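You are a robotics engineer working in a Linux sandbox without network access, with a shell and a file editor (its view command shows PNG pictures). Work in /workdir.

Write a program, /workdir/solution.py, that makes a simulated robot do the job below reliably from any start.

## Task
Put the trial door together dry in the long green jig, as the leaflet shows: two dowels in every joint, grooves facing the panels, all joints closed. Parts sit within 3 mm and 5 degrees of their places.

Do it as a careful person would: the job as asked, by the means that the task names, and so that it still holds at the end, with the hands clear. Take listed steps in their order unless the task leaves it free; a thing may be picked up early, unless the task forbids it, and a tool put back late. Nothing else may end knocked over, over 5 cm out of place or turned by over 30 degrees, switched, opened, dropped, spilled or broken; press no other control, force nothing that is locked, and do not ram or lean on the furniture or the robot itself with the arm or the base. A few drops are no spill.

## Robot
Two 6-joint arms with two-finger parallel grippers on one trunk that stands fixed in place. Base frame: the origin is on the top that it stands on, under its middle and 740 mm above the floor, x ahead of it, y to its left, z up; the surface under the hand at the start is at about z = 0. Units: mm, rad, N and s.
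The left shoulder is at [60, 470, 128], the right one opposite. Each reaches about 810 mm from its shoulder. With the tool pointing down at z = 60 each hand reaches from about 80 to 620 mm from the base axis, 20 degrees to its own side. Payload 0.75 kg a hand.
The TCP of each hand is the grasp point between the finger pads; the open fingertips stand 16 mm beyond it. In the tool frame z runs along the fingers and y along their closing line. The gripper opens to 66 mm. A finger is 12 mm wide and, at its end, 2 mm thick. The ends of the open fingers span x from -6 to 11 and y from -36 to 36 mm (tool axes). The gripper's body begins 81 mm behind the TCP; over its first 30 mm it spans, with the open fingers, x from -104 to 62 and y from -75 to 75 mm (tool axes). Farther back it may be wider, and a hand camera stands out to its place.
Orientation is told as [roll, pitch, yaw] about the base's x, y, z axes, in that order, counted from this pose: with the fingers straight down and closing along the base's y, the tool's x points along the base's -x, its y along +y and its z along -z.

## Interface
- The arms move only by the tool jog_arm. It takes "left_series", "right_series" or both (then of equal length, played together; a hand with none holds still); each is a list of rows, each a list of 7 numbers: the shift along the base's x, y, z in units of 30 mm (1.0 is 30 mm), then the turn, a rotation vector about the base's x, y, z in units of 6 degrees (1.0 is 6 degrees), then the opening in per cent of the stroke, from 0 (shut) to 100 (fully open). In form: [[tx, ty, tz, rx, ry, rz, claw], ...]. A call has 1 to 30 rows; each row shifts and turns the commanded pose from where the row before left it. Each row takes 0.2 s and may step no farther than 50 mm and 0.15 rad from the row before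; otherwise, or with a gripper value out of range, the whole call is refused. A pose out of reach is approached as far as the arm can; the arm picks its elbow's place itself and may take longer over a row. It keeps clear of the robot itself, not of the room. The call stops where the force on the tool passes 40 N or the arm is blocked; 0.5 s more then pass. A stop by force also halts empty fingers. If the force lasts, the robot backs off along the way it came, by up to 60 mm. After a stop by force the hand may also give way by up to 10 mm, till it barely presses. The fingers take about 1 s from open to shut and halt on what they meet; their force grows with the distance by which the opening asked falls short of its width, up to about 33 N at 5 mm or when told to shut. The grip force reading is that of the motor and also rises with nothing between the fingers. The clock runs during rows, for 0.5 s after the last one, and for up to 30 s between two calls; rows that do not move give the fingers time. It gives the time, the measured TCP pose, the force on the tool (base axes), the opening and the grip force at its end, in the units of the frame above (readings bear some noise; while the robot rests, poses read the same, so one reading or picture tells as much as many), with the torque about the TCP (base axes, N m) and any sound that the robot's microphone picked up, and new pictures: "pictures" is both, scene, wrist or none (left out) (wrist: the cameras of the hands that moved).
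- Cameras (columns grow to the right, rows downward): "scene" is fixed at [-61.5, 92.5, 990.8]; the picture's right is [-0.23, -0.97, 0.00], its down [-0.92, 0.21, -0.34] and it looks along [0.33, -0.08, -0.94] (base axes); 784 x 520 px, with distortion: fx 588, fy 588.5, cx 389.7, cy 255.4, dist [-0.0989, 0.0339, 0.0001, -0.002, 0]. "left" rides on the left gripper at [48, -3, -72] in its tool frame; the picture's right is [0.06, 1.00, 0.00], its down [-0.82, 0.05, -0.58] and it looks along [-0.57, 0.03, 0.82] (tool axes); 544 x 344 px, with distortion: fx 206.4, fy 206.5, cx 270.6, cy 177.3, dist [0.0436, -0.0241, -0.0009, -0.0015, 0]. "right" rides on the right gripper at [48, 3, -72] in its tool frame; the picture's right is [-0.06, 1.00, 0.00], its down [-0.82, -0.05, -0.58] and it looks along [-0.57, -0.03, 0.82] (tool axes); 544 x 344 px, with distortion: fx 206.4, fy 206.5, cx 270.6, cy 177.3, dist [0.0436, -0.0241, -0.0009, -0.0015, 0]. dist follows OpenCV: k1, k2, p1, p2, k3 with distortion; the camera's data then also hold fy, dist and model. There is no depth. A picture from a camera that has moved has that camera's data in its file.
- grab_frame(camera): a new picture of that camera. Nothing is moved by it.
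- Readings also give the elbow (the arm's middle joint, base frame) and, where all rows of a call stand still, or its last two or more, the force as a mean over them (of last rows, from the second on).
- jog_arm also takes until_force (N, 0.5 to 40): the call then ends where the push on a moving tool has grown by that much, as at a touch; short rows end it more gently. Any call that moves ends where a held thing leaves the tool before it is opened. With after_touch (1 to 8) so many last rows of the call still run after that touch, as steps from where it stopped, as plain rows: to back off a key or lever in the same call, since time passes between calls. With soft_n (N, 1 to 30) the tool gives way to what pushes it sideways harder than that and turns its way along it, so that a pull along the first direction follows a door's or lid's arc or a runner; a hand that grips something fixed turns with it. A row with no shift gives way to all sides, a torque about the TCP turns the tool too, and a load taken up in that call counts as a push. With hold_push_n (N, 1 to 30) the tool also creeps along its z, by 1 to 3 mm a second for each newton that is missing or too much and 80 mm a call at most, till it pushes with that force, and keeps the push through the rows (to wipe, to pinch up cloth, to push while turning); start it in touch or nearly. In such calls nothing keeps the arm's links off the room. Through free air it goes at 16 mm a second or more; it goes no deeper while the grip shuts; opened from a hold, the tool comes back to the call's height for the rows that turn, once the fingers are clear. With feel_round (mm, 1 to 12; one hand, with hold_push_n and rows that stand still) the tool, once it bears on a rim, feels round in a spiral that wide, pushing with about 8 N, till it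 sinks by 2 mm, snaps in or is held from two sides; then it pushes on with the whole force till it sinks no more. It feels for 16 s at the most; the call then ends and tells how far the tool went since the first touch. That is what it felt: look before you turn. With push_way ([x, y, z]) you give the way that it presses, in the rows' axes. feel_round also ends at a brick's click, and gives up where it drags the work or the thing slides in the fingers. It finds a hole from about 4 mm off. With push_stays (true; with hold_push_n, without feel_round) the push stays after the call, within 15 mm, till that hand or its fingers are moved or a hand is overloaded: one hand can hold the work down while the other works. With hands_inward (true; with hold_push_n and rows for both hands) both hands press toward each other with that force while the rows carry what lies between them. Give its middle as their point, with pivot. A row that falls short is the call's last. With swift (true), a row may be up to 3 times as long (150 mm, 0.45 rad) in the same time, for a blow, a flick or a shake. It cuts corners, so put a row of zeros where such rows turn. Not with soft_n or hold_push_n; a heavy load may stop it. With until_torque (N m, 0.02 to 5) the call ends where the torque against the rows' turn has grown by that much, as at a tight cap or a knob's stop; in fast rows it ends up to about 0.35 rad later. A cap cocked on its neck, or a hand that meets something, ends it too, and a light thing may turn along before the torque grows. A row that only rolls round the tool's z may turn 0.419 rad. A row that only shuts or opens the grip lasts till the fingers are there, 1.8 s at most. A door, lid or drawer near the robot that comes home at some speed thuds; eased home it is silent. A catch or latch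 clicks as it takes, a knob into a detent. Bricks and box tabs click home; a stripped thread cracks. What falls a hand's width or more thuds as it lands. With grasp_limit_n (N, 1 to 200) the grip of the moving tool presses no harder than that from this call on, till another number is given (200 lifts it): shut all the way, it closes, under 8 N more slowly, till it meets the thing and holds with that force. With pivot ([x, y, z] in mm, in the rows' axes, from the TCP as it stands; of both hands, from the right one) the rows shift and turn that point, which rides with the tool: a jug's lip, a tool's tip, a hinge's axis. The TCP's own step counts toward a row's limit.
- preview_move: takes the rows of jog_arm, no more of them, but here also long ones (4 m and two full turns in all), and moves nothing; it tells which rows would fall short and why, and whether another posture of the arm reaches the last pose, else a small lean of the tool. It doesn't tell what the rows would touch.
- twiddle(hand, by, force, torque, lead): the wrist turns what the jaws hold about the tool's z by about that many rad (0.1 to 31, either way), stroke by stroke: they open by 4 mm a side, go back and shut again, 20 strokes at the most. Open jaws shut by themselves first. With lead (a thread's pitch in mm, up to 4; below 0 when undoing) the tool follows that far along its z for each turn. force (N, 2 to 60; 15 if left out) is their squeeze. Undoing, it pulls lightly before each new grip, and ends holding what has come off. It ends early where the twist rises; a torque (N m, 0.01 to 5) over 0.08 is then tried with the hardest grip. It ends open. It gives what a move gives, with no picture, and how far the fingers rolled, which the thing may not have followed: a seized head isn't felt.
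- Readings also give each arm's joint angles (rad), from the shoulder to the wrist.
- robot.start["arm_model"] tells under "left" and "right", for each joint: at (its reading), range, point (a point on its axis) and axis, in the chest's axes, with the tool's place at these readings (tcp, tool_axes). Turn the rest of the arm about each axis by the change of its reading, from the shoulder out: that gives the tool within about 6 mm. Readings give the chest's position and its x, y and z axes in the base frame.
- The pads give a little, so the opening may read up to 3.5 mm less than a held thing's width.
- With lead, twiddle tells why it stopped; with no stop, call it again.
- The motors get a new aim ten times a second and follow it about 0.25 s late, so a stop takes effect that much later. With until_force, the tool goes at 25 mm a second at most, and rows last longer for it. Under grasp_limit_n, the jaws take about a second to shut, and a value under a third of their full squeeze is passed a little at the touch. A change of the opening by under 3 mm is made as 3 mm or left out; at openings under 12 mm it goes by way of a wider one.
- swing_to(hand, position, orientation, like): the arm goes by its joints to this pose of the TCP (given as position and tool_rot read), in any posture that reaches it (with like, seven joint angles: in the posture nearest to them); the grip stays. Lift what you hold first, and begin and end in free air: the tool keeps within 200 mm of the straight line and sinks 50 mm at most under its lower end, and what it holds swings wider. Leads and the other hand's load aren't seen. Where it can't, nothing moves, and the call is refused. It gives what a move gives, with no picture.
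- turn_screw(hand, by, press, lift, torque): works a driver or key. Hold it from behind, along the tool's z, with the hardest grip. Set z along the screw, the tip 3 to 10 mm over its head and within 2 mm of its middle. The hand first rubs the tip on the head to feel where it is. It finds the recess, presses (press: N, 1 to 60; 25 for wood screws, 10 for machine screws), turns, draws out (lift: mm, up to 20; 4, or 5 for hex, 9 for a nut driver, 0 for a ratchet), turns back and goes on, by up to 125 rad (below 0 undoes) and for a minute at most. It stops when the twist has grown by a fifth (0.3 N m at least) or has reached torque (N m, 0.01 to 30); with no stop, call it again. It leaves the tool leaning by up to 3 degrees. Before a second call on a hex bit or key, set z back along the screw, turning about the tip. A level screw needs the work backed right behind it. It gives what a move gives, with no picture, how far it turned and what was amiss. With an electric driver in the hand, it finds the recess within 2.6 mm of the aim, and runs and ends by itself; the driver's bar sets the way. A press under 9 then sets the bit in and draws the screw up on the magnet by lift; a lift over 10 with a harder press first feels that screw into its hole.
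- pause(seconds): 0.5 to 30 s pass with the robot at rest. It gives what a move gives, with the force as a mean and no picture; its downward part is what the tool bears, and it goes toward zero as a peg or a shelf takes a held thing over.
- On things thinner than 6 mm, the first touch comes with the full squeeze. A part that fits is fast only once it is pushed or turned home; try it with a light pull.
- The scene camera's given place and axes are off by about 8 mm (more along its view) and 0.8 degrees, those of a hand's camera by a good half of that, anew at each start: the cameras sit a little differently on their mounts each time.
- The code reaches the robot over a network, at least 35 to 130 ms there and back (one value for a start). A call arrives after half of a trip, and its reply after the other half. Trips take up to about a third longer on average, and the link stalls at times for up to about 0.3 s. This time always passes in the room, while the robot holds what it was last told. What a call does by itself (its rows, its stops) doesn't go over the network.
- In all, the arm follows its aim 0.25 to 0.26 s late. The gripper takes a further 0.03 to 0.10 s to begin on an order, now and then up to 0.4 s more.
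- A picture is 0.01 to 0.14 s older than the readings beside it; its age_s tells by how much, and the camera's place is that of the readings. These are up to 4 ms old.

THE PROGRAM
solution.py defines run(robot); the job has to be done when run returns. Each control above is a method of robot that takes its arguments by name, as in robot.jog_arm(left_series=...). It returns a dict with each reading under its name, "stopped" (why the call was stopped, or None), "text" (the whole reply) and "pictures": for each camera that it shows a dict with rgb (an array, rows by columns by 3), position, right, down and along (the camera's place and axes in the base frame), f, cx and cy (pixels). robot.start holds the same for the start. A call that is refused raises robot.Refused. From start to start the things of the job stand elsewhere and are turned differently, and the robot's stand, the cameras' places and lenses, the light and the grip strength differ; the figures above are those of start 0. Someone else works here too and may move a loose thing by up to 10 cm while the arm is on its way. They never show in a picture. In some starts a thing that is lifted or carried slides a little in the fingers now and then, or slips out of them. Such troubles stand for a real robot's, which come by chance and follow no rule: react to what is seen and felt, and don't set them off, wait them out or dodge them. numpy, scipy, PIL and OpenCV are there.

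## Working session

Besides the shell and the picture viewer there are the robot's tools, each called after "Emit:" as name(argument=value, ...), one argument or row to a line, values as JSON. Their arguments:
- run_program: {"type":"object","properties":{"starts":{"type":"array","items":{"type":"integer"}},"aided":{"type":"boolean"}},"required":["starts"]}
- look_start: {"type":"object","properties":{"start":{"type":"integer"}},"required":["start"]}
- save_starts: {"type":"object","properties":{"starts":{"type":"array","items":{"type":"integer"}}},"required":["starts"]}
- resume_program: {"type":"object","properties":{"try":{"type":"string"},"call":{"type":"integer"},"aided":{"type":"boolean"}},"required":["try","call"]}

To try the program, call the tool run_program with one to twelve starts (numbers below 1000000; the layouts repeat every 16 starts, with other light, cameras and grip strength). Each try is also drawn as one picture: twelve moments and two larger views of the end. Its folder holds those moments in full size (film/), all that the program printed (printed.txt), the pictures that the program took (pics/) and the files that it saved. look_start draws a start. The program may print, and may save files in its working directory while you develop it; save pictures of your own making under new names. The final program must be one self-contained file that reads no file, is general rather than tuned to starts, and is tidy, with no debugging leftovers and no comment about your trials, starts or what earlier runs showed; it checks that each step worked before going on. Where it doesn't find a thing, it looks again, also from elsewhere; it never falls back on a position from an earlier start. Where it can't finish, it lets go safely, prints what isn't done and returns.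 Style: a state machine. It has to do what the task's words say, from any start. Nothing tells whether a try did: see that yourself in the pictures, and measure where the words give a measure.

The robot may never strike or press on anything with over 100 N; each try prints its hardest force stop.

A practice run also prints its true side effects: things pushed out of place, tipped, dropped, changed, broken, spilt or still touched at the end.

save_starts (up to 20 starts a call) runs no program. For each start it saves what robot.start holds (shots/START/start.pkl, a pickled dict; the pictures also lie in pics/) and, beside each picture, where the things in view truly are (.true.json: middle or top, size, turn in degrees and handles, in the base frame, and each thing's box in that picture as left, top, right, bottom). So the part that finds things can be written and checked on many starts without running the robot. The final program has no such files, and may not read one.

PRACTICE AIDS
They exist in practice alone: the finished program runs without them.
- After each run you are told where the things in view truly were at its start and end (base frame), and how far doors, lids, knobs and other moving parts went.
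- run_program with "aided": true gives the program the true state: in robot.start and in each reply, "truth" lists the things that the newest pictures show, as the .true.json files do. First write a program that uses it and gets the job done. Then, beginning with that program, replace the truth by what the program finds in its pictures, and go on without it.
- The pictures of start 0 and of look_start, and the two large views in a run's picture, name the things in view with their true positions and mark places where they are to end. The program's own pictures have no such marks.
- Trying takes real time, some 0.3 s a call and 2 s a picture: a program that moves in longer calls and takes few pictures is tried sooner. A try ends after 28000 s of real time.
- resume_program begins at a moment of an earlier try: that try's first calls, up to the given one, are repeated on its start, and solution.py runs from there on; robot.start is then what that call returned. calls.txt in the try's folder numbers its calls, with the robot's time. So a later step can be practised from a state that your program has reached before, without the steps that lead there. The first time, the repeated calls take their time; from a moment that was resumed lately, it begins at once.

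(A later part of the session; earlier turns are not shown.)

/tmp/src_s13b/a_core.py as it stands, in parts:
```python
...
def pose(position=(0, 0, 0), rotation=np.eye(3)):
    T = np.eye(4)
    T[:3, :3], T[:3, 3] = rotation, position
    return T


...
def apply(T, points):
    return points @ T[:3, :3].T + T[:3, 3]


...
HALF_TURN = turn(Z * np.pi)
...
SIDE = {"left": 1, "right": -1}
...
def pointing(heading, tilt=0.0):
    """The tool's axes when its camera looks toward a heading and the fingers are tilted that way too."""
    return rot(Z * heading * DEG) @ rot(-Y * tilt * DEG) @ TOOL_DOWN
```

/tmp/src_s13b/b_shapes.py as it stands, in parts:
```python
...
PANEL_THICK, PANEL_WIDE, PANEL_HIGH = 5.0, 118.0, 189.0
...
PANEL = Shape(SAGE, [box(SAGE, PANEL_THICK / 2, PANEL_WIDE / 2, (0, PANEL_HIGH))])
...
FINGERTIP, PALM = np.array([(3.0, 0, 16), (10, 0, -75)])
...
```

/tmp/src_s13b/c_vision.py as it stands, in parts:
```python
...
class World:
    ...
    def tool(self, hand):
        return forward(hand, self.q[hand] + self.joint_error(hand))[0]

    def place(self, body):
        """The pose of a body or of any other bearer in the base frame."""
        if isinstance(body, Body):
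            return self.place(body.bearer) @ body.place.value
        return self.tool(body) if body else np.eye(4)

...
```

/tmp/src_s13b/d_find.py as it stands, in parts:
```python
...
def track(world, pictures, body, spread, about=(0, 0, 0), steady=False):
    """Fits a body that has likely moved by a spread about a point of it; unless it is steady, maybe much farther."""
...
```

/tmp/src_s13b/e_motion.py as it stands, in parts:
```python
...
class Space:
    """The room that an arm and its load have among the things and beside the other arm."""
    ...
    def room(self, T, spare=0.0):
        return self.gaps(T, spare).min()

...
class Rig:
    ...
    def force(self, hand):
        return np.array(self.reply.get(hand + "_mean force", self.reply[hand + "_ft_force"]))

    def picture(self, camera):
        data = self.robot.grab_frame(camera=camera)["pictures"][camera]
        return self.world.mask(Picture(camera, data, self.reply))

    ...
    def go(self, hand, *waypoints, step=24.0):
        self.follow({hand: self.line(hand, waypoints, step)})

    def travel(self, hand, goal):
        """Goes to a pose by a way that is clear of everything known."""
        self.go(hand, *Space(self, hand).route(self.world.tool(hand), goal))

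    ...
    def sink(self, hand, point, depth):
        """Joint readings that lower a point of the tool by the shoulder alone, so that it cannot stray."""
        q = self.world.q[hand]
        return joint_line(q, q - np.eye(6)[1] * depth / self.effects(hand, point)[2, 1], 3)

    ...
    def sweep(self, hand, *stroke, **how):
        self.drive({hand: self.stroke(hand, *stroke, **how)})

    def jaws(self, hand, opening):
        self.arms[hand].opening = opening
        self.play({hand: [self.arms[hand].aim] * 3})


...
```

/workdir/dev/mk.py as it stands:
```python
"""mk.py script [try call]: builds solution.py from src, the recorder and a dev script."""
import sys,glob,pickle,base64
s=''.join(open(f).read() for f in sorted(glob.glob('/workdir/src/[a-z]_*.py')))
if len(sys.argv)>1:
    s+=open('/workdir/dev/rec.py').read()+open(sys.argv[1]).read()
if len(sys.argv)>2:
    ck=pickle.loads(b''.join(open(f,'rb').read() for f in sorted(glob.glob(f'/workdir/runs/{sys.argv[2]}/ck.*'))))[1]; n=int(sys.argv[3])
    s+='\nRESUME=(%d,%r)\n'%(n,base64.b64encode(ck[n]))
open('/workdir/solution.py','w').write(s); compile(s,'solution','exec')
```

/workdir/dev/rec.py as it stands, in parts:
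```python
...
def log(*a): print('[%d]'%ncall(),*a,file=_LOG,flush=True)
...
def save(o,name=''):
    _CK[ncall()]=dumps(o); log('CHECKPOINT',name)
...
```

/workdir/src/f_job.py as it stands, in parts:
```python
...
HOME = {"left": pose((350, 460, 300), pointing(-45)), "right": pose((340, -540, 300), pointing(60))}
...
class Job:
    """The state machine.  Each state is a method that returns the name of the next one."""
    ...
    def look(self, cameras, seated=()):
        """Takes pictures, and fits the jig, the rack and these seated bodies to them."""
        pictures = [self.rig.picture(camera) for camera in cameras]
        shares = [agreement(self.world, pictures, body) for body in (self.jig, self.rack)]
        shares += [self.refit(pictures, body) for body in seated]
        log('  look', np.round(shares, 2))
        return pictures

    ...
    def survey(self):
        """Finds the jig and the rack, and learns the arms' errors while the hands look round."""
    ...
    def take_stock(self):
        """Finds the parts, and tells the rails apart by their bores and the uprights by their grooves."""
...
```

```bash
cd /workdir && dev/lq 041_start32 1060 1105; echo; dev/lq 041_start35 868 900; echo; dev/lq 041_start36 850 880; echo;  dev/lq 041_start37 788 820
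```

```text
[1061] align [ 0.06 -0.04 0.43 0.84 0.67 0.18]
[1062] lower [ 0.85 -0.39 19.82 0.88 0.69 0.18] [-1.45 3.16 1.57]
[1063] lower () [ 1.49 -0.75 19.26 0.9 0.59 0.23] [-0.28 1.24 7.55]
[1064] lower (1.2, 1.2, 0.0) [ 2.53 -2. 14.77 1.05 0.87 0.34] [ 0.89 -2.02 7.71]
[1070] wider 42.0 5 0.89
[1070] RESULT dowel in the muntin [ 0.18 -0.44 13.35 0.55 0.12 -0. ] 0.77 1.7
[1075] touch left 7.2 1.0 [0.1 0.54 1.09]
[1076] press 10 [0.8 1.1] l [ 1.3 0.77 11.45] [-4. 7. 7.]
[1077] press 14 [0.8 1.1] l [ 1.88 0.91 10.2 ] [ 0. 2. 15.]
[1078] press 18 [0.8 1.1] l [3.84 0.88 8.37] [ 5. -3. 24.]
[1079] press 21 [0.8 1.1] l [ 5.82 0.47 -10.88] [ 3. -1. 17.]
[1080] left at [ 5.07 0.87 -10.29] 1.0
[1082] TROUBLE press the fingers have come off the part
[1082] ## revisit dowel in the muntin t=2257
[1084] wider 118.0 25 0.64
[1084] wider 42.0 25 0.58
[1084] RESULT dowel in the muntin [ 0.19 -0.45 13.34 0.55 0.12 -0.01] 0.38 1.7
[1088] touch left 7.2 1.0 [ 0.58 -0.39 0.8 ]
[1089] press 10 [0.8 1.1] l [ 2.36 -1.08 -7.01] [-1. 2. -1.]
[1090] left at [ 1.76 -0.84 -7.15] 1.0
[1092] TROUBLE press the fingers have come off the part
[1092] ## revisit dowel in the muntin t=2275
[1094] wider 42.0 25 0.41
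[1094] RESULT dowel in the muntin [ 0.19 -0.45 13.34 0.56 0.12 -0.01] 0.35 1.7
[1102] touch left 7.2 1.0 [ 0.61 0.68 -1.23]
[1103] press 10 [0.8 1.1] l [ 2.12 -0.01 -8.07] [-2. 4. -2.]
[1104] left at [ 1.45 0.12 -6.85] 1.0

[869] wider 118.0 5 0.28
[869] align [ 0.03 -0.29 1.43 0.33 0.27 -0.69]
[870] lower [ 0.38 -0.66 19.47 0.54 0.41 -0.72] [-5.27 9.6 -2.83]
[871] lower () [ 0.66 -1.18 17.05 0.79 0.55 -0.74] [-3.52 6.05 4.04]
[877] wider 118.0 -5 0.41
[877] RESULT dowel in the muntin [ 0.4 -0.38 16.34 0.43 0.55 0. ] 0.69 0.6
[880] touch left 7.2 1.1 [ 0.15 -1.45 1.92]
[881] press 10 [0.8 1.1] l [ 1.67 -1.62 13.56] [ 2. -0. 14.]
[882] press 10 [0.8 1.1] l [ 1.54 0.37 12.97] [-1. 3. 6.]
[883] press 14 [0.8 1.1] l [ 2.85 -0.04 -10.45] [-4. 7. -0.]
[884] left at [ 2.64 0.67 -9.88] 1.1
[886] TROUBLE press the fingers have come off the part
[886] ## revisit dowel in the muntin t=1959
[888] wider 42.0 5 0.92
[888] RESULT dowel in the muntin [ 0.69 -0.34 16.41 0.33 0.84 0.01] 0.48 2.4
[895] touch left 7.2 1.1 [-0.37 0.07 -0.09]
[896] press 10 [0.8 1.1] l [ 1.48 -0.08 -3.72] [ 1. -0. 2.]
[897] left at [ 1.67 0.13 -3.79] 1.1
[899] TROUBLE press the fingers have come off the part
[899] ## revisit dowel in the muntin t=1981

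[850] align [ 0.16 0.02 -0.32 0.7 0.24 0.26]
[851] lower [ 0.83 -0.27 19.02 0.92 0.21 0.22] [-6.72 11.62 -4.68]
[852] lower () [ 1.17 -0.6 16.8 1.11 0.31 0.29] [-2.57 3.92 4.7 ]
[858] RESULT dowel in the muntin [ 0.35 -0.52 14.47 0.83 0.47 -0.01] 0.84 0.5
[861] touch left 7.2 1.0 [-0.05 0.12 2.06]
[862] press 10 [0.8 1.1] l [ 1.3 1.25 11.69] [-4. 8. 5.]
[863] press 10 [0.8 1.1] l [ 1.58 1.28 10.94] [ 3. -2. 16.]
[864] press 14 [0.8 1.1] l [ 5.61 2.31 -10.48] [1. 3. 5.]
[865] left at [ 4.99 3.12 -10.86] 1.0
[867] TROUBLE press the fingers have come off the part
[867] ## revisit dowel in the muntin t=1977
[869] wider 118.0 -5 0.73
[869] RESULT dowel in the muntin [ 0.21 -0.28 14.51 0.45 0.21 -0.01] 0.47 0.9
[872] touch left 7.2 1.0 [-0.23 -0.08 -0.33]
[873] press 10 [0.8 1.1] l [ 3.19 2.03 -4.03] [-4. 8. -3.]
[874] left at [ 2.99 2.02 -4.17] 1.0
[876] TROUBLE press the fingers have come off the part
[876] ## revisit dowel in the muntin t=1993
[878] RESULT dowel in the muntin [ 0.17 -0.27 14.54 0.43 0.21 -0. ] 0.51 0.4

[788] press 10 [0.8 1.1] l [-0.47 -0.67 16.42] [-0. 1. 11.]
[789] press 14 [0.8 1.1] l [ 0.23 -0.74 16.12] [-2. 3. 15.]
[790] press 18 [0.8 1.1] l [ 1.21 -0.15 15.57] [-1. 2. 21.]
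[791] press 21 [0.8 1.1] l [ 0.4 -0.33 14.9 ] [-4. 5. 19.]
[792] press 24 [0.8 1.1] l [ 0.22 0.35 14.69] [-6. 7. 17.]
[793] STOP stopped in row 27 (left hand): the held thing left the tool; the commanded pose is now the measured one
[794] press 27 [0.8 1.1] l [ 2.57 1.61 15.07] [-2. 2. 1.]
[795] press 24 [0.8 1.1] l [ 1.66 1.24 14.19] [-0. 3. 23.]
[796] press 24 [0.8 1.1] l [ 1.33 1.74 13.97] [ 0. 2. 25.]
[797] press 24 [0.8 1.1] l [ 1.47 1. 13.78] [-0. 4. 24.]
[798] press 24 [0.8 1.1] l [ 1.57 0.59 13.91] [ 4. -1. 30.]
[799] press 24 [0.8 1.1] l [ 0.35 -0.08 13.65] [-4. 9. 23.]
[800] press 24 [0.8 1.1] l [ 0.79 -0.78 13.6 ] [ 2. 2. 31.]
[801] press 24 [0.8 1.1] l [ 0.19 -1.84 13.59] [-3. 5. 20.]
[802] press 24 [0.8 1.1] l [ 3.61 -3.45 -19.97] [-2. 1. -0.]
[803] left at [ 3.63 -3.49 -19.9 ] 2.0
[805] TROUBLE press the fingers have come off the part
[805] ## revisit dowel in the muntin t=1943
[808] wider 118.0 25 0.55
[808] wider 42.0 25 0.55
[810] wider 118.0 -25 0.75
[810] RESULT dowel in the muntin [-0.67 -0.92 17.16 0.99 0.89 0.08] 0.2 -14.6
[810] ## straighten dowel in the muntin t=1946
[815] TROUBLE straighten the fingers did not close on the part
[815] ## let_go dowel in the muntin t=1957
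[817] ## revisit dowel in the muntin t=1960
[819] RESULT dowel in the muntin [-0.66 -0.93 17.15 0.99 0.89 0.09] 0.29 -14.7
[819] ## straighten dowel in the muntin t=1960
```

```bash
cd /workdir && cat dev/z.py dev/tipz.py | head -50
```

```text
"""z.py cols scale half run:call[o][@z] ...: crops round the present seat (o = overlay)"""
exec(open('/workdir/dev/dbg.py').read())
ims=[]; sc=float(sys.argv[2]); half=int(sys.argv[3]); R={}
for a in sys.argv[4:]:
    if ':' in a: name,a=a.split(':')
    a,*z=a.split('@'); r=R.setdefault(name,None) or Run(name); R[name]=r
    n=int(a.rstrip('o')); j=r.state(n); w=j.world; p=r.pic(n,w)
    im=overlay(w,p,sc) if a.endswith('o') else cv2.resize(p.rgb,None,fx=sc,fy=sc,interpolation=cv2.INTER_CUBIC)
    cam=w.camera(p)[0]; pt=np.array([0,0,float(z[0]) if z else 25.])+j.lip()
    c=p.pixels(apply(inv(cam)@j.seat(),pt)); im=crop(im,c,(half,half),sc)
    if cam[2,1]>0: im=im[::-1,::-1]
    ims.append(label(im,name[-1]+':'+str(n)))
sheet(ims,int(sys.argv[1]))
"""tipz.py run cols scale half call[o]...: crops round the working hand's fingertip"""
exec(open('/workdir/dev/dbg.py').read())
ims=[]; r=Run(sys.argv[1]); sc=float(sys.argv[3]); half=int(sys.argv[4])
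for a in sys.argv[5:]:
    n=int(a.rstrip('o')); j=r.state(n+1); w=j.world; p=r.pic(n,w)
    im=overlay(w,p,sc) if a.endswith('o') else cv2.resize(p.rgb,None,fx=sc,fy=sc,interpolation=cv2.INTER_CUBIC)
    cam=w.camera(p)[0]; c=p.pixels(apply(inv(cam),apply(w.tool(j.hand),FINGERTIP)-12*Z)); im=crop(im,c,(half,half),sc)
    if cam[2,1]>0: im=im[::-1,::-1]
    ims.append(label(im,n))
sheet(ims,int(sys.argv[2]))
```

```bash
cd /workdir && python3 dev/z.py 6 3 40 041_start32:1069 1070 1083 1084 1093 1094 041_start35:876 877 887 888 900 901 041_start36:857 858 868 869 877 878 041_start37:783 784 807 808 809 810 2>&1 | tail -3
```

```text
                                                     ~~~~~^^^^^
  File "<string>", line 41, in pic
IndexError: list index out of range
```

View /workdir/pics/a.png

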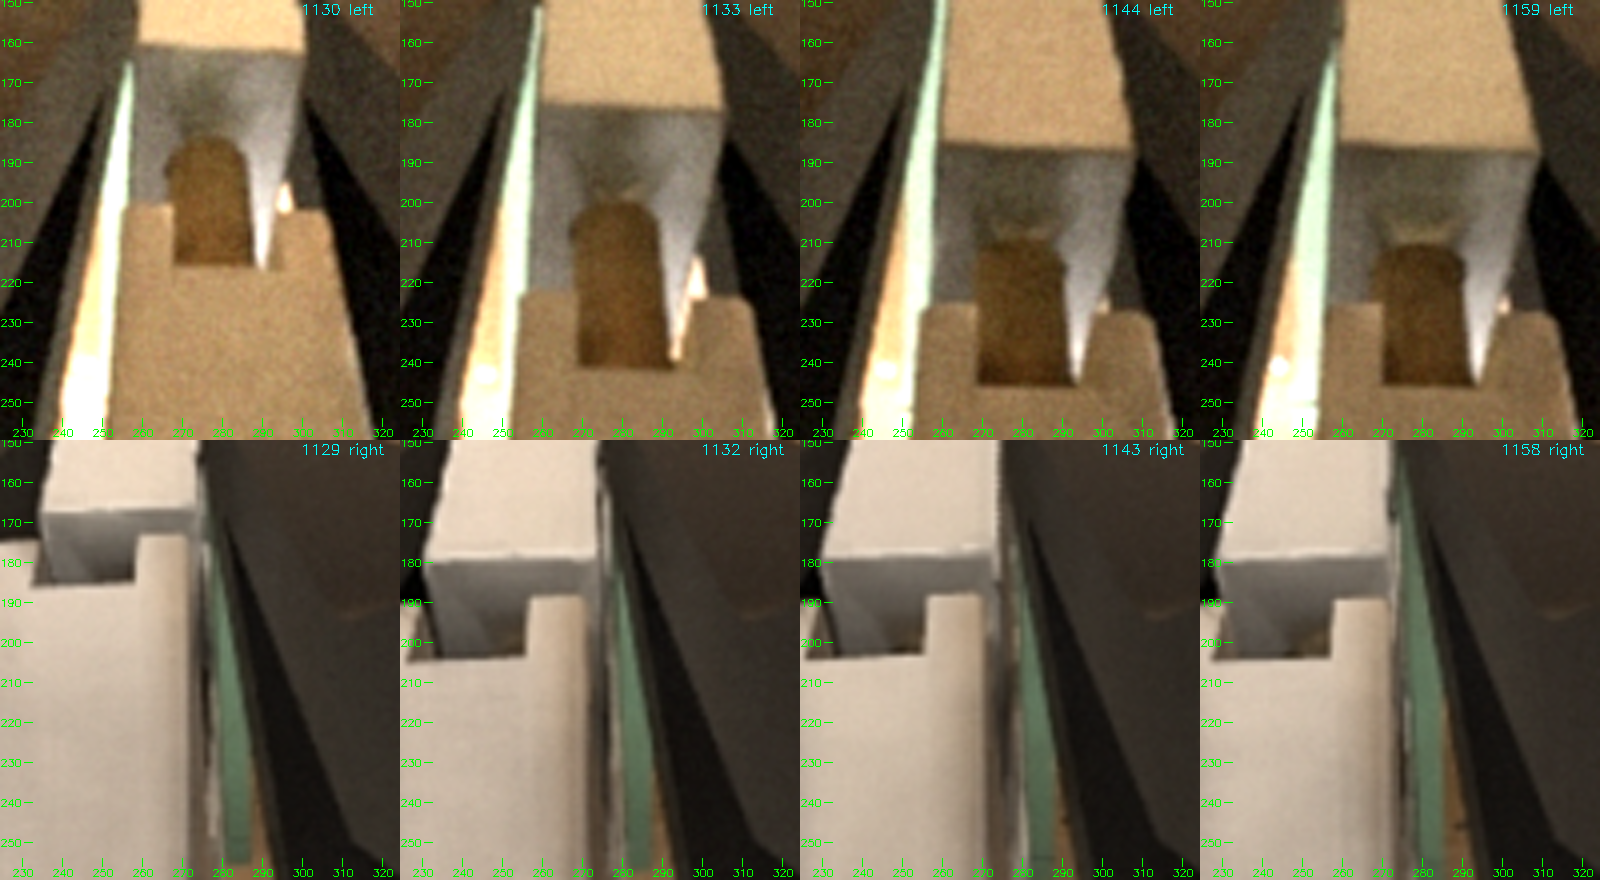

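```bash
cd /workdir && sed -i "s/n=int(a.rstrip('o')); j=r.state(n); w=j.world/n=max(r.pics(0,int(a.rstrip('o')))); j=r.state(n); w=j.world/; s/name\[-1\]+/name[-2:]+/" dev/z.py && sed -i '1a import os\nif os.path.exists("/workdir/pics/a.png"): os.remove("/workdir/pics/a.png")' dev/dbg.py && python3 dev/z.py 6 3 40 041_start32:1069 1070 1083 1084 1093 1094 041_start35:876 877 887 888 900 901 041_start36:857 858 868 869 877 878 041_start37:781 782 807 808 809 810 2>&1 | tail -3
```

```text
(no output)
```

View /workdir/pics/a.png

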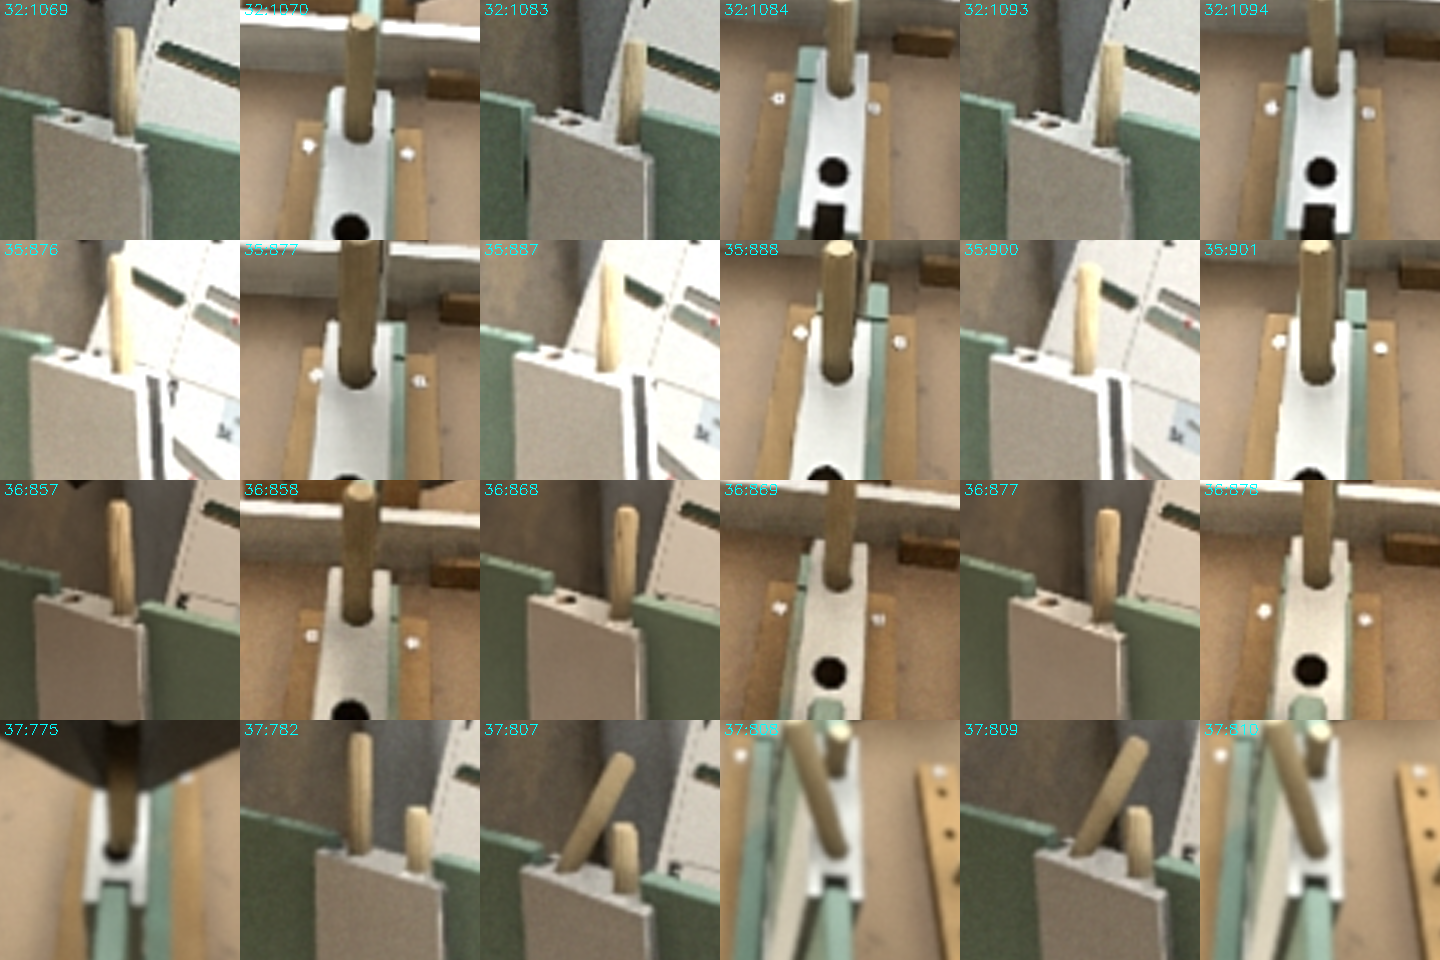

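```bash
cd /workdir; cat > dev/x9.py <<'E'
CAP=900
@recorded
def run(robot):
    job=Job(robot); rig=job.rig; w=job.world
    job.visits['survey']=1; job.survey(); job.take_stock()
    for h in SIDE: rig.travel(h,HOME[h])
    panel=min((b for b in w.bodies if b.shape is PANEL),key=lambda b:w.place(b)[1,3])
    if w.place(job.jig)[1,3]<25:
        T=pose((300,40,200),pointing(-90,0)); rig.arms['left'].opening=13.; rig.travel('left',T)
        for heading,slant in ((90,100),(60,110),(30,100),(10,90)):
            axes=pointing(heading,slant-12); sight=pointing(heading,slant)[:,2]*150
            V=pose(apply(T,-75*Z)-sight-axes@w.mount['right'].value[:3,3],axes)
            if Space(rig,'right',opening=66.).room(V)<3: log('skip',heading,Space(rig,'right',opening=66.).room(V)); continue
            rig.travel('right',V)
            for o in (13.,40.): rig.jaws('left',o); rig.picture('right'); save(job)
        return
    h='right'; P=w.place(panel); P=P if P[0,1]>0 else P@HALF_TURN
    axes=P[:3,:3]@pointing(90,0)
    rig.arms[h].opening=30.
    def at(x,z): return pose(apply(P,(0,-PANEL_WIDE/2,PANEL_HIGH)),axes)@pose((-x,0,-z))
    rig.travel(h,at(-20,40)); track(w,job.look([h]),panel,(0.5,0.3,0.3,0.001,0.004,0.004))
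    P=w.place(panel); P=P if P[0,1]>0 else P@HALF_TURN
    rig.go(h,at(-20,-55),step=10)
    for o,xs in ((13.,(-30,-20,-10,0,10,20,30,42,55,70)),(26.,(10,-10))):
        rig.jaws(h,o)
        for x in xs:
            rig.go(h,at(x,-55),step=8); rig.go(h,at(x,-72 if x>35 else -80),step=2)
            out=[]
            for k in range(3):
                rig.sweep(h,rig.sink(h,PALM,0.5),PALM,(),6); out.append((apply(inv(w.tool(h))@P,(0,-PANEL_WIDE/2,PANEL_HIGH)).round(1),rig.force(h)[2].round()))
            log('palm',o,x,*[v for p in out for v in p]); rig.go(h,at(x,-55),step=8)
E
python3 dev/mk.py dev/x9.py
```

```text
(no output)
```

Emit:
run_program(
  starts=[34,40],
)

```text
start 34: the program ran to its end; ended at 109 s after 35 calls; force stops 0; side effects: none; picture: runs/042_start34/film.png
truly, at the start (base frame, mm): 
truly, at the end (base frame, mm):

start 40: the program ran to its end; ended at 269 s after 112 calls; force stops 0; side effects: none; picture: runs/042_start40/film.png
truly, at the start (base frame, mm): 
truly, at the end (base frame, mm):
```

```bash
cd /workdir && grep "palm" runs/042_start40/log.txt | sed 's/  */ /g'; tail -7 runs/042_start34/log.txt | cut -c1-100; cat dev/sh.py
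```

```text
[44] palm 13.0 -30 [-29.5 0. -81.7] 1.0 [-28.8 0.1 -84.2] 1.0 [-28.2 0.1 -85.7] 4.0
[50] palm 13.0 -20 [-19.6 2.5 -83.2] 3.0 [-19.8 2.7 -85.4] 2.0 [-19.8 2.6 -85.7] 6.0
[56] palm 13.0 -10 [ -9.7 -1.5 -73.6] 12.0 [ -9.7 -1.5 -73.7] 12.0 [ -9.7 -1.5 -73.7] 11.0
[62] palm 13.0 0 [ -0. -2.4 -74.3] 12.0 [ 0.1 -2.3 -74.1] 10.0 [ 0.3 -2.4 -74.1] 10.0
[68] palm 13.0 10 [ 10. -1.9 -74.2] 12.0 [ 10. -1.9 -74.1] 13.0 [ 10.1 -2.6 -74.2] 10.0
[74] palm 13.0 20 [ 19. -1.9 -73.9] 15.0 [ 19.2 -2.1 -73.8] 15.0 [ 19.2 -2.1 -73.8] 12.0
[80] palm 13.0 30 [ 30.2 -1.8 -74.1] 15.0 [ 30.4 -2.4 -73.9] 14.0 [ 30.3 -2.6 -73.9] 14.0
[86] palm 13.0 42 [ 41.3 -0.3 -73.5] 13.0 [ 41.3 -0.7 -73.6] 12.0 [ 41.2 -1.2 -73.7] 13.0
[92] palm 13.0 55 [ 54.2 -1.1 -73.9] 13.0 [ 54.1 -1.8 -73.9] 15.0 [ 54.1 -2.4 -74. ] 16.0
[98] palm 13.0 70 [ 68.3 0.3 -72.9] 15.0 [ 68.2 -0. -72.9] 14.0 [ 68.1 -0.6 -72.9] 16.0
[105] palm 26.0 10 [ 8.2 -2.6 -74.2] 12.0 [ 8.1 -3.3 -74. ] 10.0 [ 8.3 -3.7 -74.2] 9.0
[111] palm 26.0 -10 [-13. -5.2 -74.9] 10.0 [-13.4 -6.7 -75.9] 9.0 [-14. -8.4 -76.8] 9.0
[ 12.    42.   180.05] [-54.5 335.1   6. ] [   0.21    0.16 -179.91]
[ 12.    42.   180.05] [ 20.9 334.4   6.5] [  0.37   0.21 179.78]
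[35] skip 90 0.7759062221826536
[35] skip 60 -1000.0
[35] skip 30 -14.595844700690822
[35] skip 10 -29.152140031673724
[35] real 135.24229168891907
"""sh.py run cols scale call... : overlays of the world as it stood after each picture (call suffixed r = raw)"""
exec(open('/workdir/dev/dbg.py').read()); exec(open('/workdir/dev/x0.py').read())
r=Run(sys.argv[1]); ims=[]; sc=float(sys.argv[3])
for a in sys.argv[4:]:
    a,*c=a.split(':'); n=int(a.rstrip('r')); p=r.pic(n)
    if a.endswith('r'): im=cv2.resize(p.rgb,None,fx=sc,fy=sc,interpolation=cv2.INTER_CUBIC)
    else:
        s=r.state(n); w=getattr(s,'w',None) or s.world; w.mask(p); im=overlay(w,p,sc)
    if c: c=list(map(int,c[0].split(','))); im=crop(im,c[:2],c[2:],sc)
    ims.append(label(im,n))
sheet(ims,int(sys.argv[2]))
```

```bash
cd /workdir && python3 - <<'E'
s=open('dev/x9.py').read()
s=s.replace("(0,-PANEL_WIDE/2,PANEL_HIGH)","(0,PANEL_WIDE/2,PANEL_HIGH)").replace("((13.,(-30,-20,-10,0,10,20,30,42,55,70)),(26.,(10,-10)))","((13.,(75,60,45,30,20,14,8,0,-8)),(26.,(8,0)))").replace("-72 if x>35 else -80","-77")
s=s.replace("T=pose((300,40,200),pointing(-90,0))","T=pose((300,60,260),pointing(-90,70))").replace("((90,100),(60,110),(30,100),(10,90))","((90,90),(90,70),(60,90),(90,50))").replace("*150","*190")
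open('dev/x9.py','w').write(s)
E
python3 dev/mk.py dev/x9.py
```

```text
(no output)
```

Emit:
run_program(
  starts=[34,40],
)

```text
start 34: the program ran to its end; ended at 138 s after 52 calls; force stops 0; side effects: none; picture: runs/043_start34/film.png
truly, at the start (base frame, mm): 
truly, at the end (base frame, mm):

start 40: the program ran to its end; ended at 254 s after 106 calls; force stops 0; side effects: none; picture: runs/043_start40/film.png
truly, at the start (base frame, mm): 
truly, at the end (base frame, mm):
```

```bash
cd /workdir && grep "palm" runs/043_start40/log.txt | sed 's/  */ /g'; tail -3 runs/043_start40/log.txt | cut -c1-100; tail -11 runs/043_start34/log.txt | cut -c1-100
```

```text
[44] palm 13.0 75 [ 76.9 0.6 -83.3] 3.0 [ 77.9 0.2 -89.2] 1.0 [ 78.9 0.1 -94.3] 3.0
[50] palm 13.0 60 [ 61.9 2.9 -83.7] 2.0 [ 62.7 2.7 -88.7] 2.0 [ 63.6 2.4 -92.7] 3.0
[56] palm 13.0 45 [ 46.9 1.6 -72. ] 10.0 [ 46.6 1.4 -72. ] 10.0 [ 46.2 1.7 -72.2] 9.0
[62] palm 13.0 30 [ 30.3 -1.5 -71.7] 9.0 [ 30.3 -1.5 -71.9] 9.0 [ 30.3 -1.3 -71.8] 10.0
[68] palm 13.0 20 [ 20.4 -1.1 -71.8] 9.0 [ 20.4 -1.4 -71.9] 10.0 [ 20.3 -2.1 -71.7] 13.0
[74] palm 13.0 14 [ 14.5 -0.9 -71.4] 11.0 [ 14.5 -1. -71.4] 11.0 [ 14.5 -1. -71.3] 10.0
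[80] palm 13.0 8 [ 10. -0.9 -72.8] 12.0 [ 9.9 -0.9 -72.8] 9.0 [ 9.8 -0.9 -72.8] 9.0
[86] palm 13.0 0 [ 0.1 -0.8 -71.4] 12.0 [ 0. -0.9 -71.6] 8.0 [ 0. -0.9 -71.6] 10.0
[92] palm 13.0 -8 [ -8.2 -1.5 -72.3] 13.0 [ -8.1 -1.7 -72.3] 13.0 [ -8.2 -1.7 -72.3] 10.0
[99] palm 26.0 8 [ 7.3 -1.6 -71.4] 13.0 [ 7.4 -1.7 -71.4] 11.0 [ 7.4 -1.7 -71.4] 11.0
[105] palm 26.0 0 [ 0.7 -1.8 -72.6] 12.0 [ 0.6 -1.7 -72.6] 9.0 [ 0.3 -2.4 -72.4] 8.0
[99] palm 26.0 8 [  7.3  -1.6 -71.4] 13.0 [  7.4  -1.7 -71.4] 11.0 [  7.4  -1.7 -71.4] 11.0
[105] palm 26.0 0 [  0.7  -1.8 -72.6] 12.0 [  0.6  -1.7 -72.6] 9.0 [  0.3  -2.4 -72.4] 8.0
[106] real 197.03384852409363
[ 12.    42.   180.05] [ 95.7 335.2   5.7] [-0.19 -0.11 -0.3 ]
[ 12.    42.   180.05] [-54.4 335.2   5.8] [   0.16    0.16 -179.97]
[ 12.    42.   180.05] [ 20.6 334.1   6.4] [  0.44   0.1  179.51]
[39] CHECKPOINT 
[41] CHECKPOINT 
[44] CHECKPOINT 
[46] CHECKPOINT 
[50] CHECKPOINT 
[52] CHECKPOINT 
[52] skip 90 -1000.0
[52] real 143.7207214832306
```

```bash
cd /workdir && python3 dev/sh.py 043_start34 3 3 39r:270,95,80,70 44r:270,95,80,70 50r:270,95,80,70 41r:270,95,80,70 46r:270,95,80,70 52r:270,95,80,70 && python3 -c "
import cv2,numpy as np
im=cv2.imread('pics/a.png'); cv2.imwrite('pics/a.png',np.uint8(255*(im/255.)**0.55))"
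```

```text
(no output)
```

View /workdir/pics/a.png

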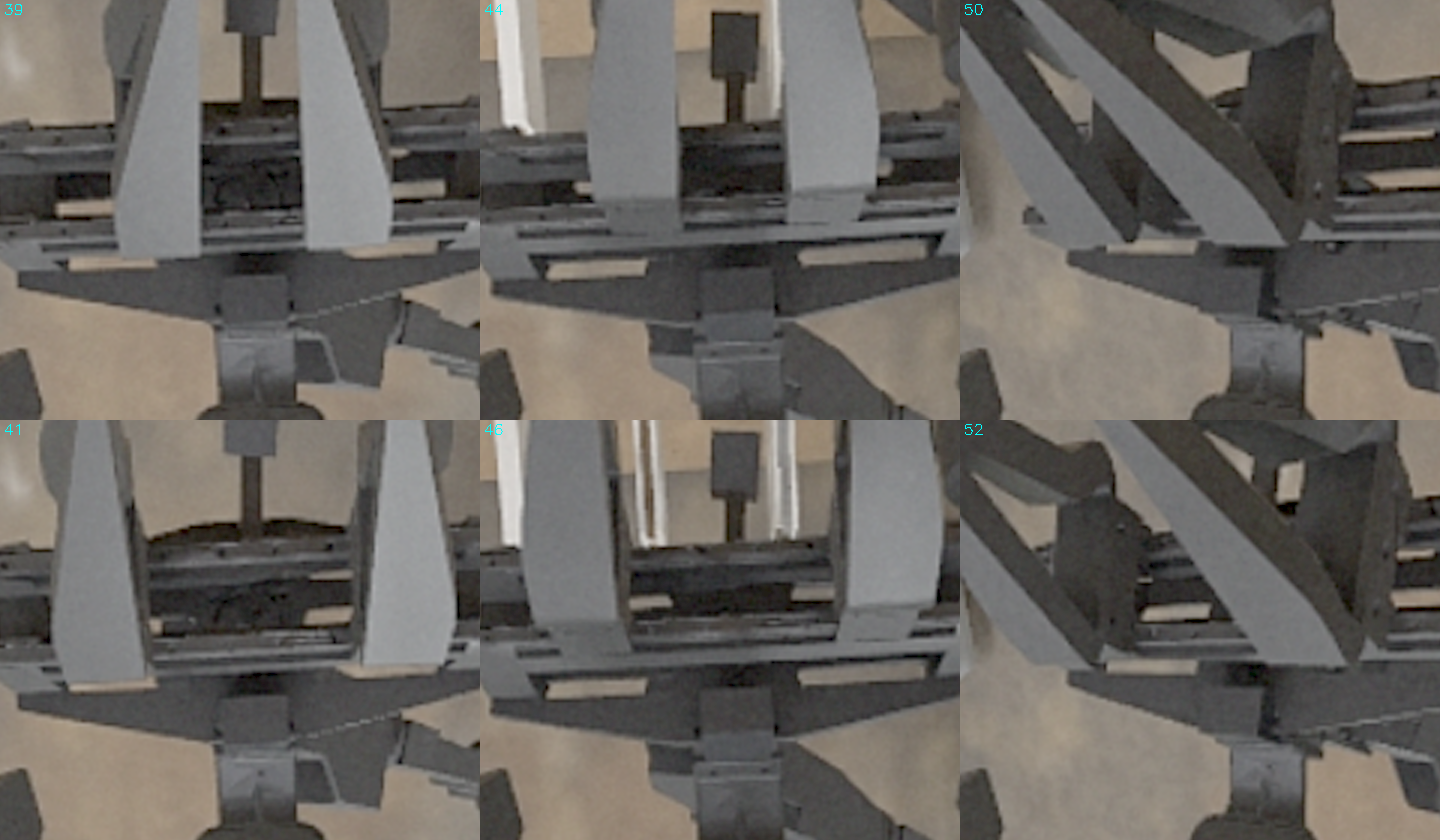

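```bash
cd /workdir && python3 - <<'E'
s=open('dev/x9.py').read()
s=s.replace("((13.,(75,60,45,30,20,14,8,0,-8)),(26.,(8,0)))","((13.,(30,24,18,12,6,0,-6,-12,-18)),)").replace("pointing(90,0)","pointing(90,-14)")
open('dev/x9.py','w').write(s)
E
python3 dev/mk.py dev/x9.py
```

```text
(no output)
```

Emit:
run_program(
  starts=[40],
)

```text
start 40: the program ran to its end; ended at 226 s after 93 calls; force stops 0; side effects: none; picture: runs/044_start40/film.png
truly, at the start (base frame, mm): 
truly, at the end (base frame, mm):
```

```bash
cd /workdir && grep "palm" runs/044_start40/log.txt | sed 's/  */ /g'; tail -2 runs/044_start40/log.txt | cut -c1-100; dev/lq 041_start33 765 875 | grep -v "press [0-9]" | head -50
```

```text
[44] palm 13.0 30 [ 32.2 0.8 -77.8] 3.0 [ 32.4 0.7 -78. ] 8.0 [ 32.3 0.8 -78.1] 8.0
[50] palm 13.0 24 [ 26. 0.4 -79.5] 5.0 [ 26. 0.4 -79.8] 8.0 [ 26.1 0.4 -79.8] 8.0
[56] palm 13.0 18 [ 21.2 0.8 -80.8] 1.0 [ 21.2 0.9 -81. ] 8.0 [ 21.3 0.8 -81.1] 7.0
[62] palm 13.0 12 [ 13.1 -1.1 -73.2] 8.0 [ 13.8 -1.3 -73.1] 8.0 [ 13.9 -1.3 -73. ] 8.0
[68] palm 13.0 6 [ 7.8 -1.9 -73.9] 6.0 [ 8.6 -2.5 -73.8] 7.0 [ 9.6 -3.1 -73.6] 7.0
[74] palm 13.0 0 [ 2.4 0.1 -75.3] 8.0 [ 3.1 -0.3 -74.9] 8.0 [ 3.6 -0.3 -75. ] 6.0
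[80] palm 13.0 -6 [ -4.4 -1.2 -76.6] 3.0 [ -3.9 -1.3 -76.6] 6.0 [ -3.4 -1.3 -76.6] 6.0
[86] palm 13.0 -12 [ -9. -1.2 -73.1] 6.0 [ -7.1 -1.9 -72.4] 6.0 [ -5.8 -2.5 -72.4] 7.0
[92] palm 13.0 -18 [-14.3 -0.3 -72.7] 6.0 [-12.9 -0.7 -72.4] 8.0 [-11.4 -1.6 -72.1] 6.0
[92] palm 13.0 -18 [-14.3  -0.3 -72.7] 6.0 [-12.9  -0.7 -72.4] 8.0 [-11.4  -1.6 -72.1] 6.0
[93] real 191.32844829559326
[765] RESULT dowel in the muntin [ 0.17 -0.05 16.42 -0.02 0.16 0. ] 0.61 0.7
[769] touch left 7.2 1.0 [-0.46 -0.55 2.94]
[776] STOP stopped in row 11 (left hand): the force on the tool passed its limit at 40 N (the readings are from after the stop); t
[792] left at [0.27 1.41 0.19] 1.0
[794] TROUBLE press the part does not go home
[794] ## revisit dowel in the muntin t=1915
[797] wider 42.0 -5 0.58
[797] wider 118.0 25 0.71
[799] wider 118.0 25 0.81
[799] RESULT dowel in the muntin [ 0.94 -1.06 -0.44 1.65 1.46 -0.01] 0.4 2.7
[805] ## hoist dowel in the muntin t=1938
[808] held 55 [-0.06 -0.86 1.69 -0.44 0.04 -0. ]
[814] wider 118.0 5 0.9
[814] held [-0.01 -0.98 1.62 -0.66 0.05 0. ]
[817] align [-0.07 0.62 0. -0.8 0.7 -0.33]
[820] align [ 0.17 0.12 -1.31 -0.93 0.91 -0.07]
[821] lower [-0.28 -0.42 19.58 -1.09 0.92 -0.13] [-1.88 2.55 1.41]
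[822] lower () [ 0.03 -0.98 16.98 -0.8 1.18 -0.07] [-1.18 2.07 6.12]
[828] RESULT dowel in the muntin [ 0.78 -1.18 15.34 1.07 1.13 0.03] 0.92 1.5
[831] touch left 7.2 1.0 [-0.47 -0.18 2.29]
[837] STOP stopped in row 16 (left hand): the force on the tool passed its limit at 40 N (the readings are from after the stop); t
[854] left at [ 0.08 -0.34 3.2 ] 1.0
[856] TROUBLE press the part does not go home
[856] ## revisit dowel in the muntin t=2111
[861] RESULT dowel in the muntin [ 0.61 0.25 0.57 -0.41 0.99 0.03] 0.85 0.5
[871] TROUBLE grasp the fingers did not close on the part
[871] ## let_go dowel in the right stile t=2140
```

```bash
cd /workdir; dev/lr 041_start33 861 900 120 | grep -v " fit" | head -24;  grep "\] *press" runs/041_start33/log.txt | awk -F'[][]' '$2>768' | sed 's/  */ /g;s/press//;s/\[0.8 1.1\]//' | paste - - | head -22; python3 dev/sh.py 041_start33 2 1.4 867 $(grep -n "look part" runs/041_start33/log.txt | tail -1 | sed 's/.*\[\([0-9]*\)\].*/\1/')
```

```text
[861] look [0.67 0.82 0. 0.93 0.78]
[861] look door 0.85
[861] RESULT dowel in the muntin [ 0.61 0.25 0.57 -0.41 0.99 0.03] 0.85 0.5
[861] ## choose dowel in the muntin t=2113
[861] grip right 11 0 0 4.7 44
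[861] grip right 11 0 3 4.6 49
[861] ## reach dowel in the right stile t=2113
[864] look [0.91 0.85]
[864] look part 0.71
[864] ## grasp dowel in the right stile t=2126
[871] width 0.0 23.7
[871] TROUBLE grasp the fingers did not close on the part
[871] ## let_go dowel in the right stile t=2140
[873] ## search dowel in the right stile t=2144
[886] ## choose dowel in the right stile t=2174
[886] grip right 11 0 0 4.7 44
[886] grip right 11 0 3 4.6 49
[886] ## reach dowel in the right stile t=2174
[889] look [0.9 0.87]
[889] look part 0.75
[889] ## grasp dowel in the right stile t=2184
[896] width 0.0 24.3
[896] TROUBLE grasp the fingers did not close on the part
[896] ## let_go dowel in the right stile t=2199
[770]  10  l [-2.28 -1.91 17.55] [-5. 5. 7.]	[771]  14  l [-0.81 0.65 16.57] [ 0. -1. 10.]
[772]  18  l [-0.28 0.14 15.97] [-0. 1. 19.]	[773]  21  l [ 2.16 0.4 15.46] [-0. 2. 24.]
[774]  24  l [ 2.89 0.14 14.75] [ 6. -6. 35.]	[775]  27  l [ 1.02 0.86 14.28] [-1. 2. 27.]
[777]  28  l [ 1.26 0.44 14.67] [-2. 2. -2.]	[778]  25  l [-0.53 -0.52 13.75] [-2. 3. 25.]
[779]  25  l [-1.2 -0.26 13.48] [-1. 2. 24.]	[780]  25  l [-0.2 0.96 12.37] [ 5. -3. 33.]
[781]  25  l [ 0.44 0.34 11.42] [-1. 4. 26.]	[782]  25  l [-1.33 0.62 11.2 ] [-5. 7. 21.]
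[783]  25  l [-0.46 -0.65 10.83] [ 2. -1. 30.]	[784]  25  l [-2.01 -0.81 10.35] [-4. 5. 24.]
[785]  25  l [-1.91 -0.61 9.74] [-3. 2. 21.]	[786]  25  l [-1.11 0.03 9.2 ] [ 5. -4. 33.]
[787]  25  l [0.12 0.39 8.62] [ 0. 1. 26.]	[788]  25  l [1.11 0.78 6.32] [ 7. -6. 33.]
[789]  25  l [0.7 0.54 3.86] [-3. 4. 20.]	[790]  25  l [ 1.65 0.47 -0.51] [ 4. -3. 27.]
[832]  10  l [ 0.89 -0.03 16.22] [-3. 6. 9.]	[833]  14  l [ 0.95 0.67 15.75] [-3. 5. 16.]
[834]  18  l [ 1.52 1.25 15.48] [-2. 5. 18.]	[835]  21  l [ 1.37 0.91 15.04] [ 6. -5. 33.]
[836]  24  l [ 1.08 2.36 14.19] [-4. 7. 21.]	[838]  27  l [ 3.05 0.71 14.75] [ 2. -2. 2.]
[839]  24  l [ 2.2 1.16 13.53] [ 6. -3. 34.]	[840]  24  l [-0.08 1.7 13.23] [-7. 12. 17.]
[841]  24  l [-0.33 0.14 13.01] [ 1. 3. 29.]	[842]  24  l [-0.91 0.12 12.54] [-2. 6. 24.]
[843]  24  l [-1.24 -0.2 12.08] [-3. 6. 22.]	[844]  24  l [ 0.98 -1.61 11.51] [ 6. -4. 34.]
[845]  24  l [ 0.05 0.51 10.52] [-5. 9. 22.]	[846]  24  l [-0.35 0.87 9.58] [-6. 10. 19.]
[847]  24  l [-0.15 0.14 9.3 ] [-2. 6. 21.]	[848]  24  l [ 0.47 -0.21 8.71] [-2. 5. 22.]
[849]  24  l [ 2.06 -0.46 7.74] [-0. 4. 23.]	[850]  24  l [2.54 0.38 6.58] [-7. 11. 18.]
[851]  24  l [2.55 1.25 4.03] [-3. 7. 20.]	[852]  24  l [1.55 0.19 2.36] [-1. 5. 26.]Traceback (most recent call last):
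  File "/workdir/dev/sh.py", line 5, in <module>
    a,*c=a.split(':'); n=int(a.rstrip('r')); p=r.pic(n)
                                               ~~~~~^^^
  File "<string>", line 43, in pic
IndexError: list index out of range
```

```bash
cd /workdir && python3 dev/sh.py 041_start33 2 1.4 864 889
```

```text
(no output)
```

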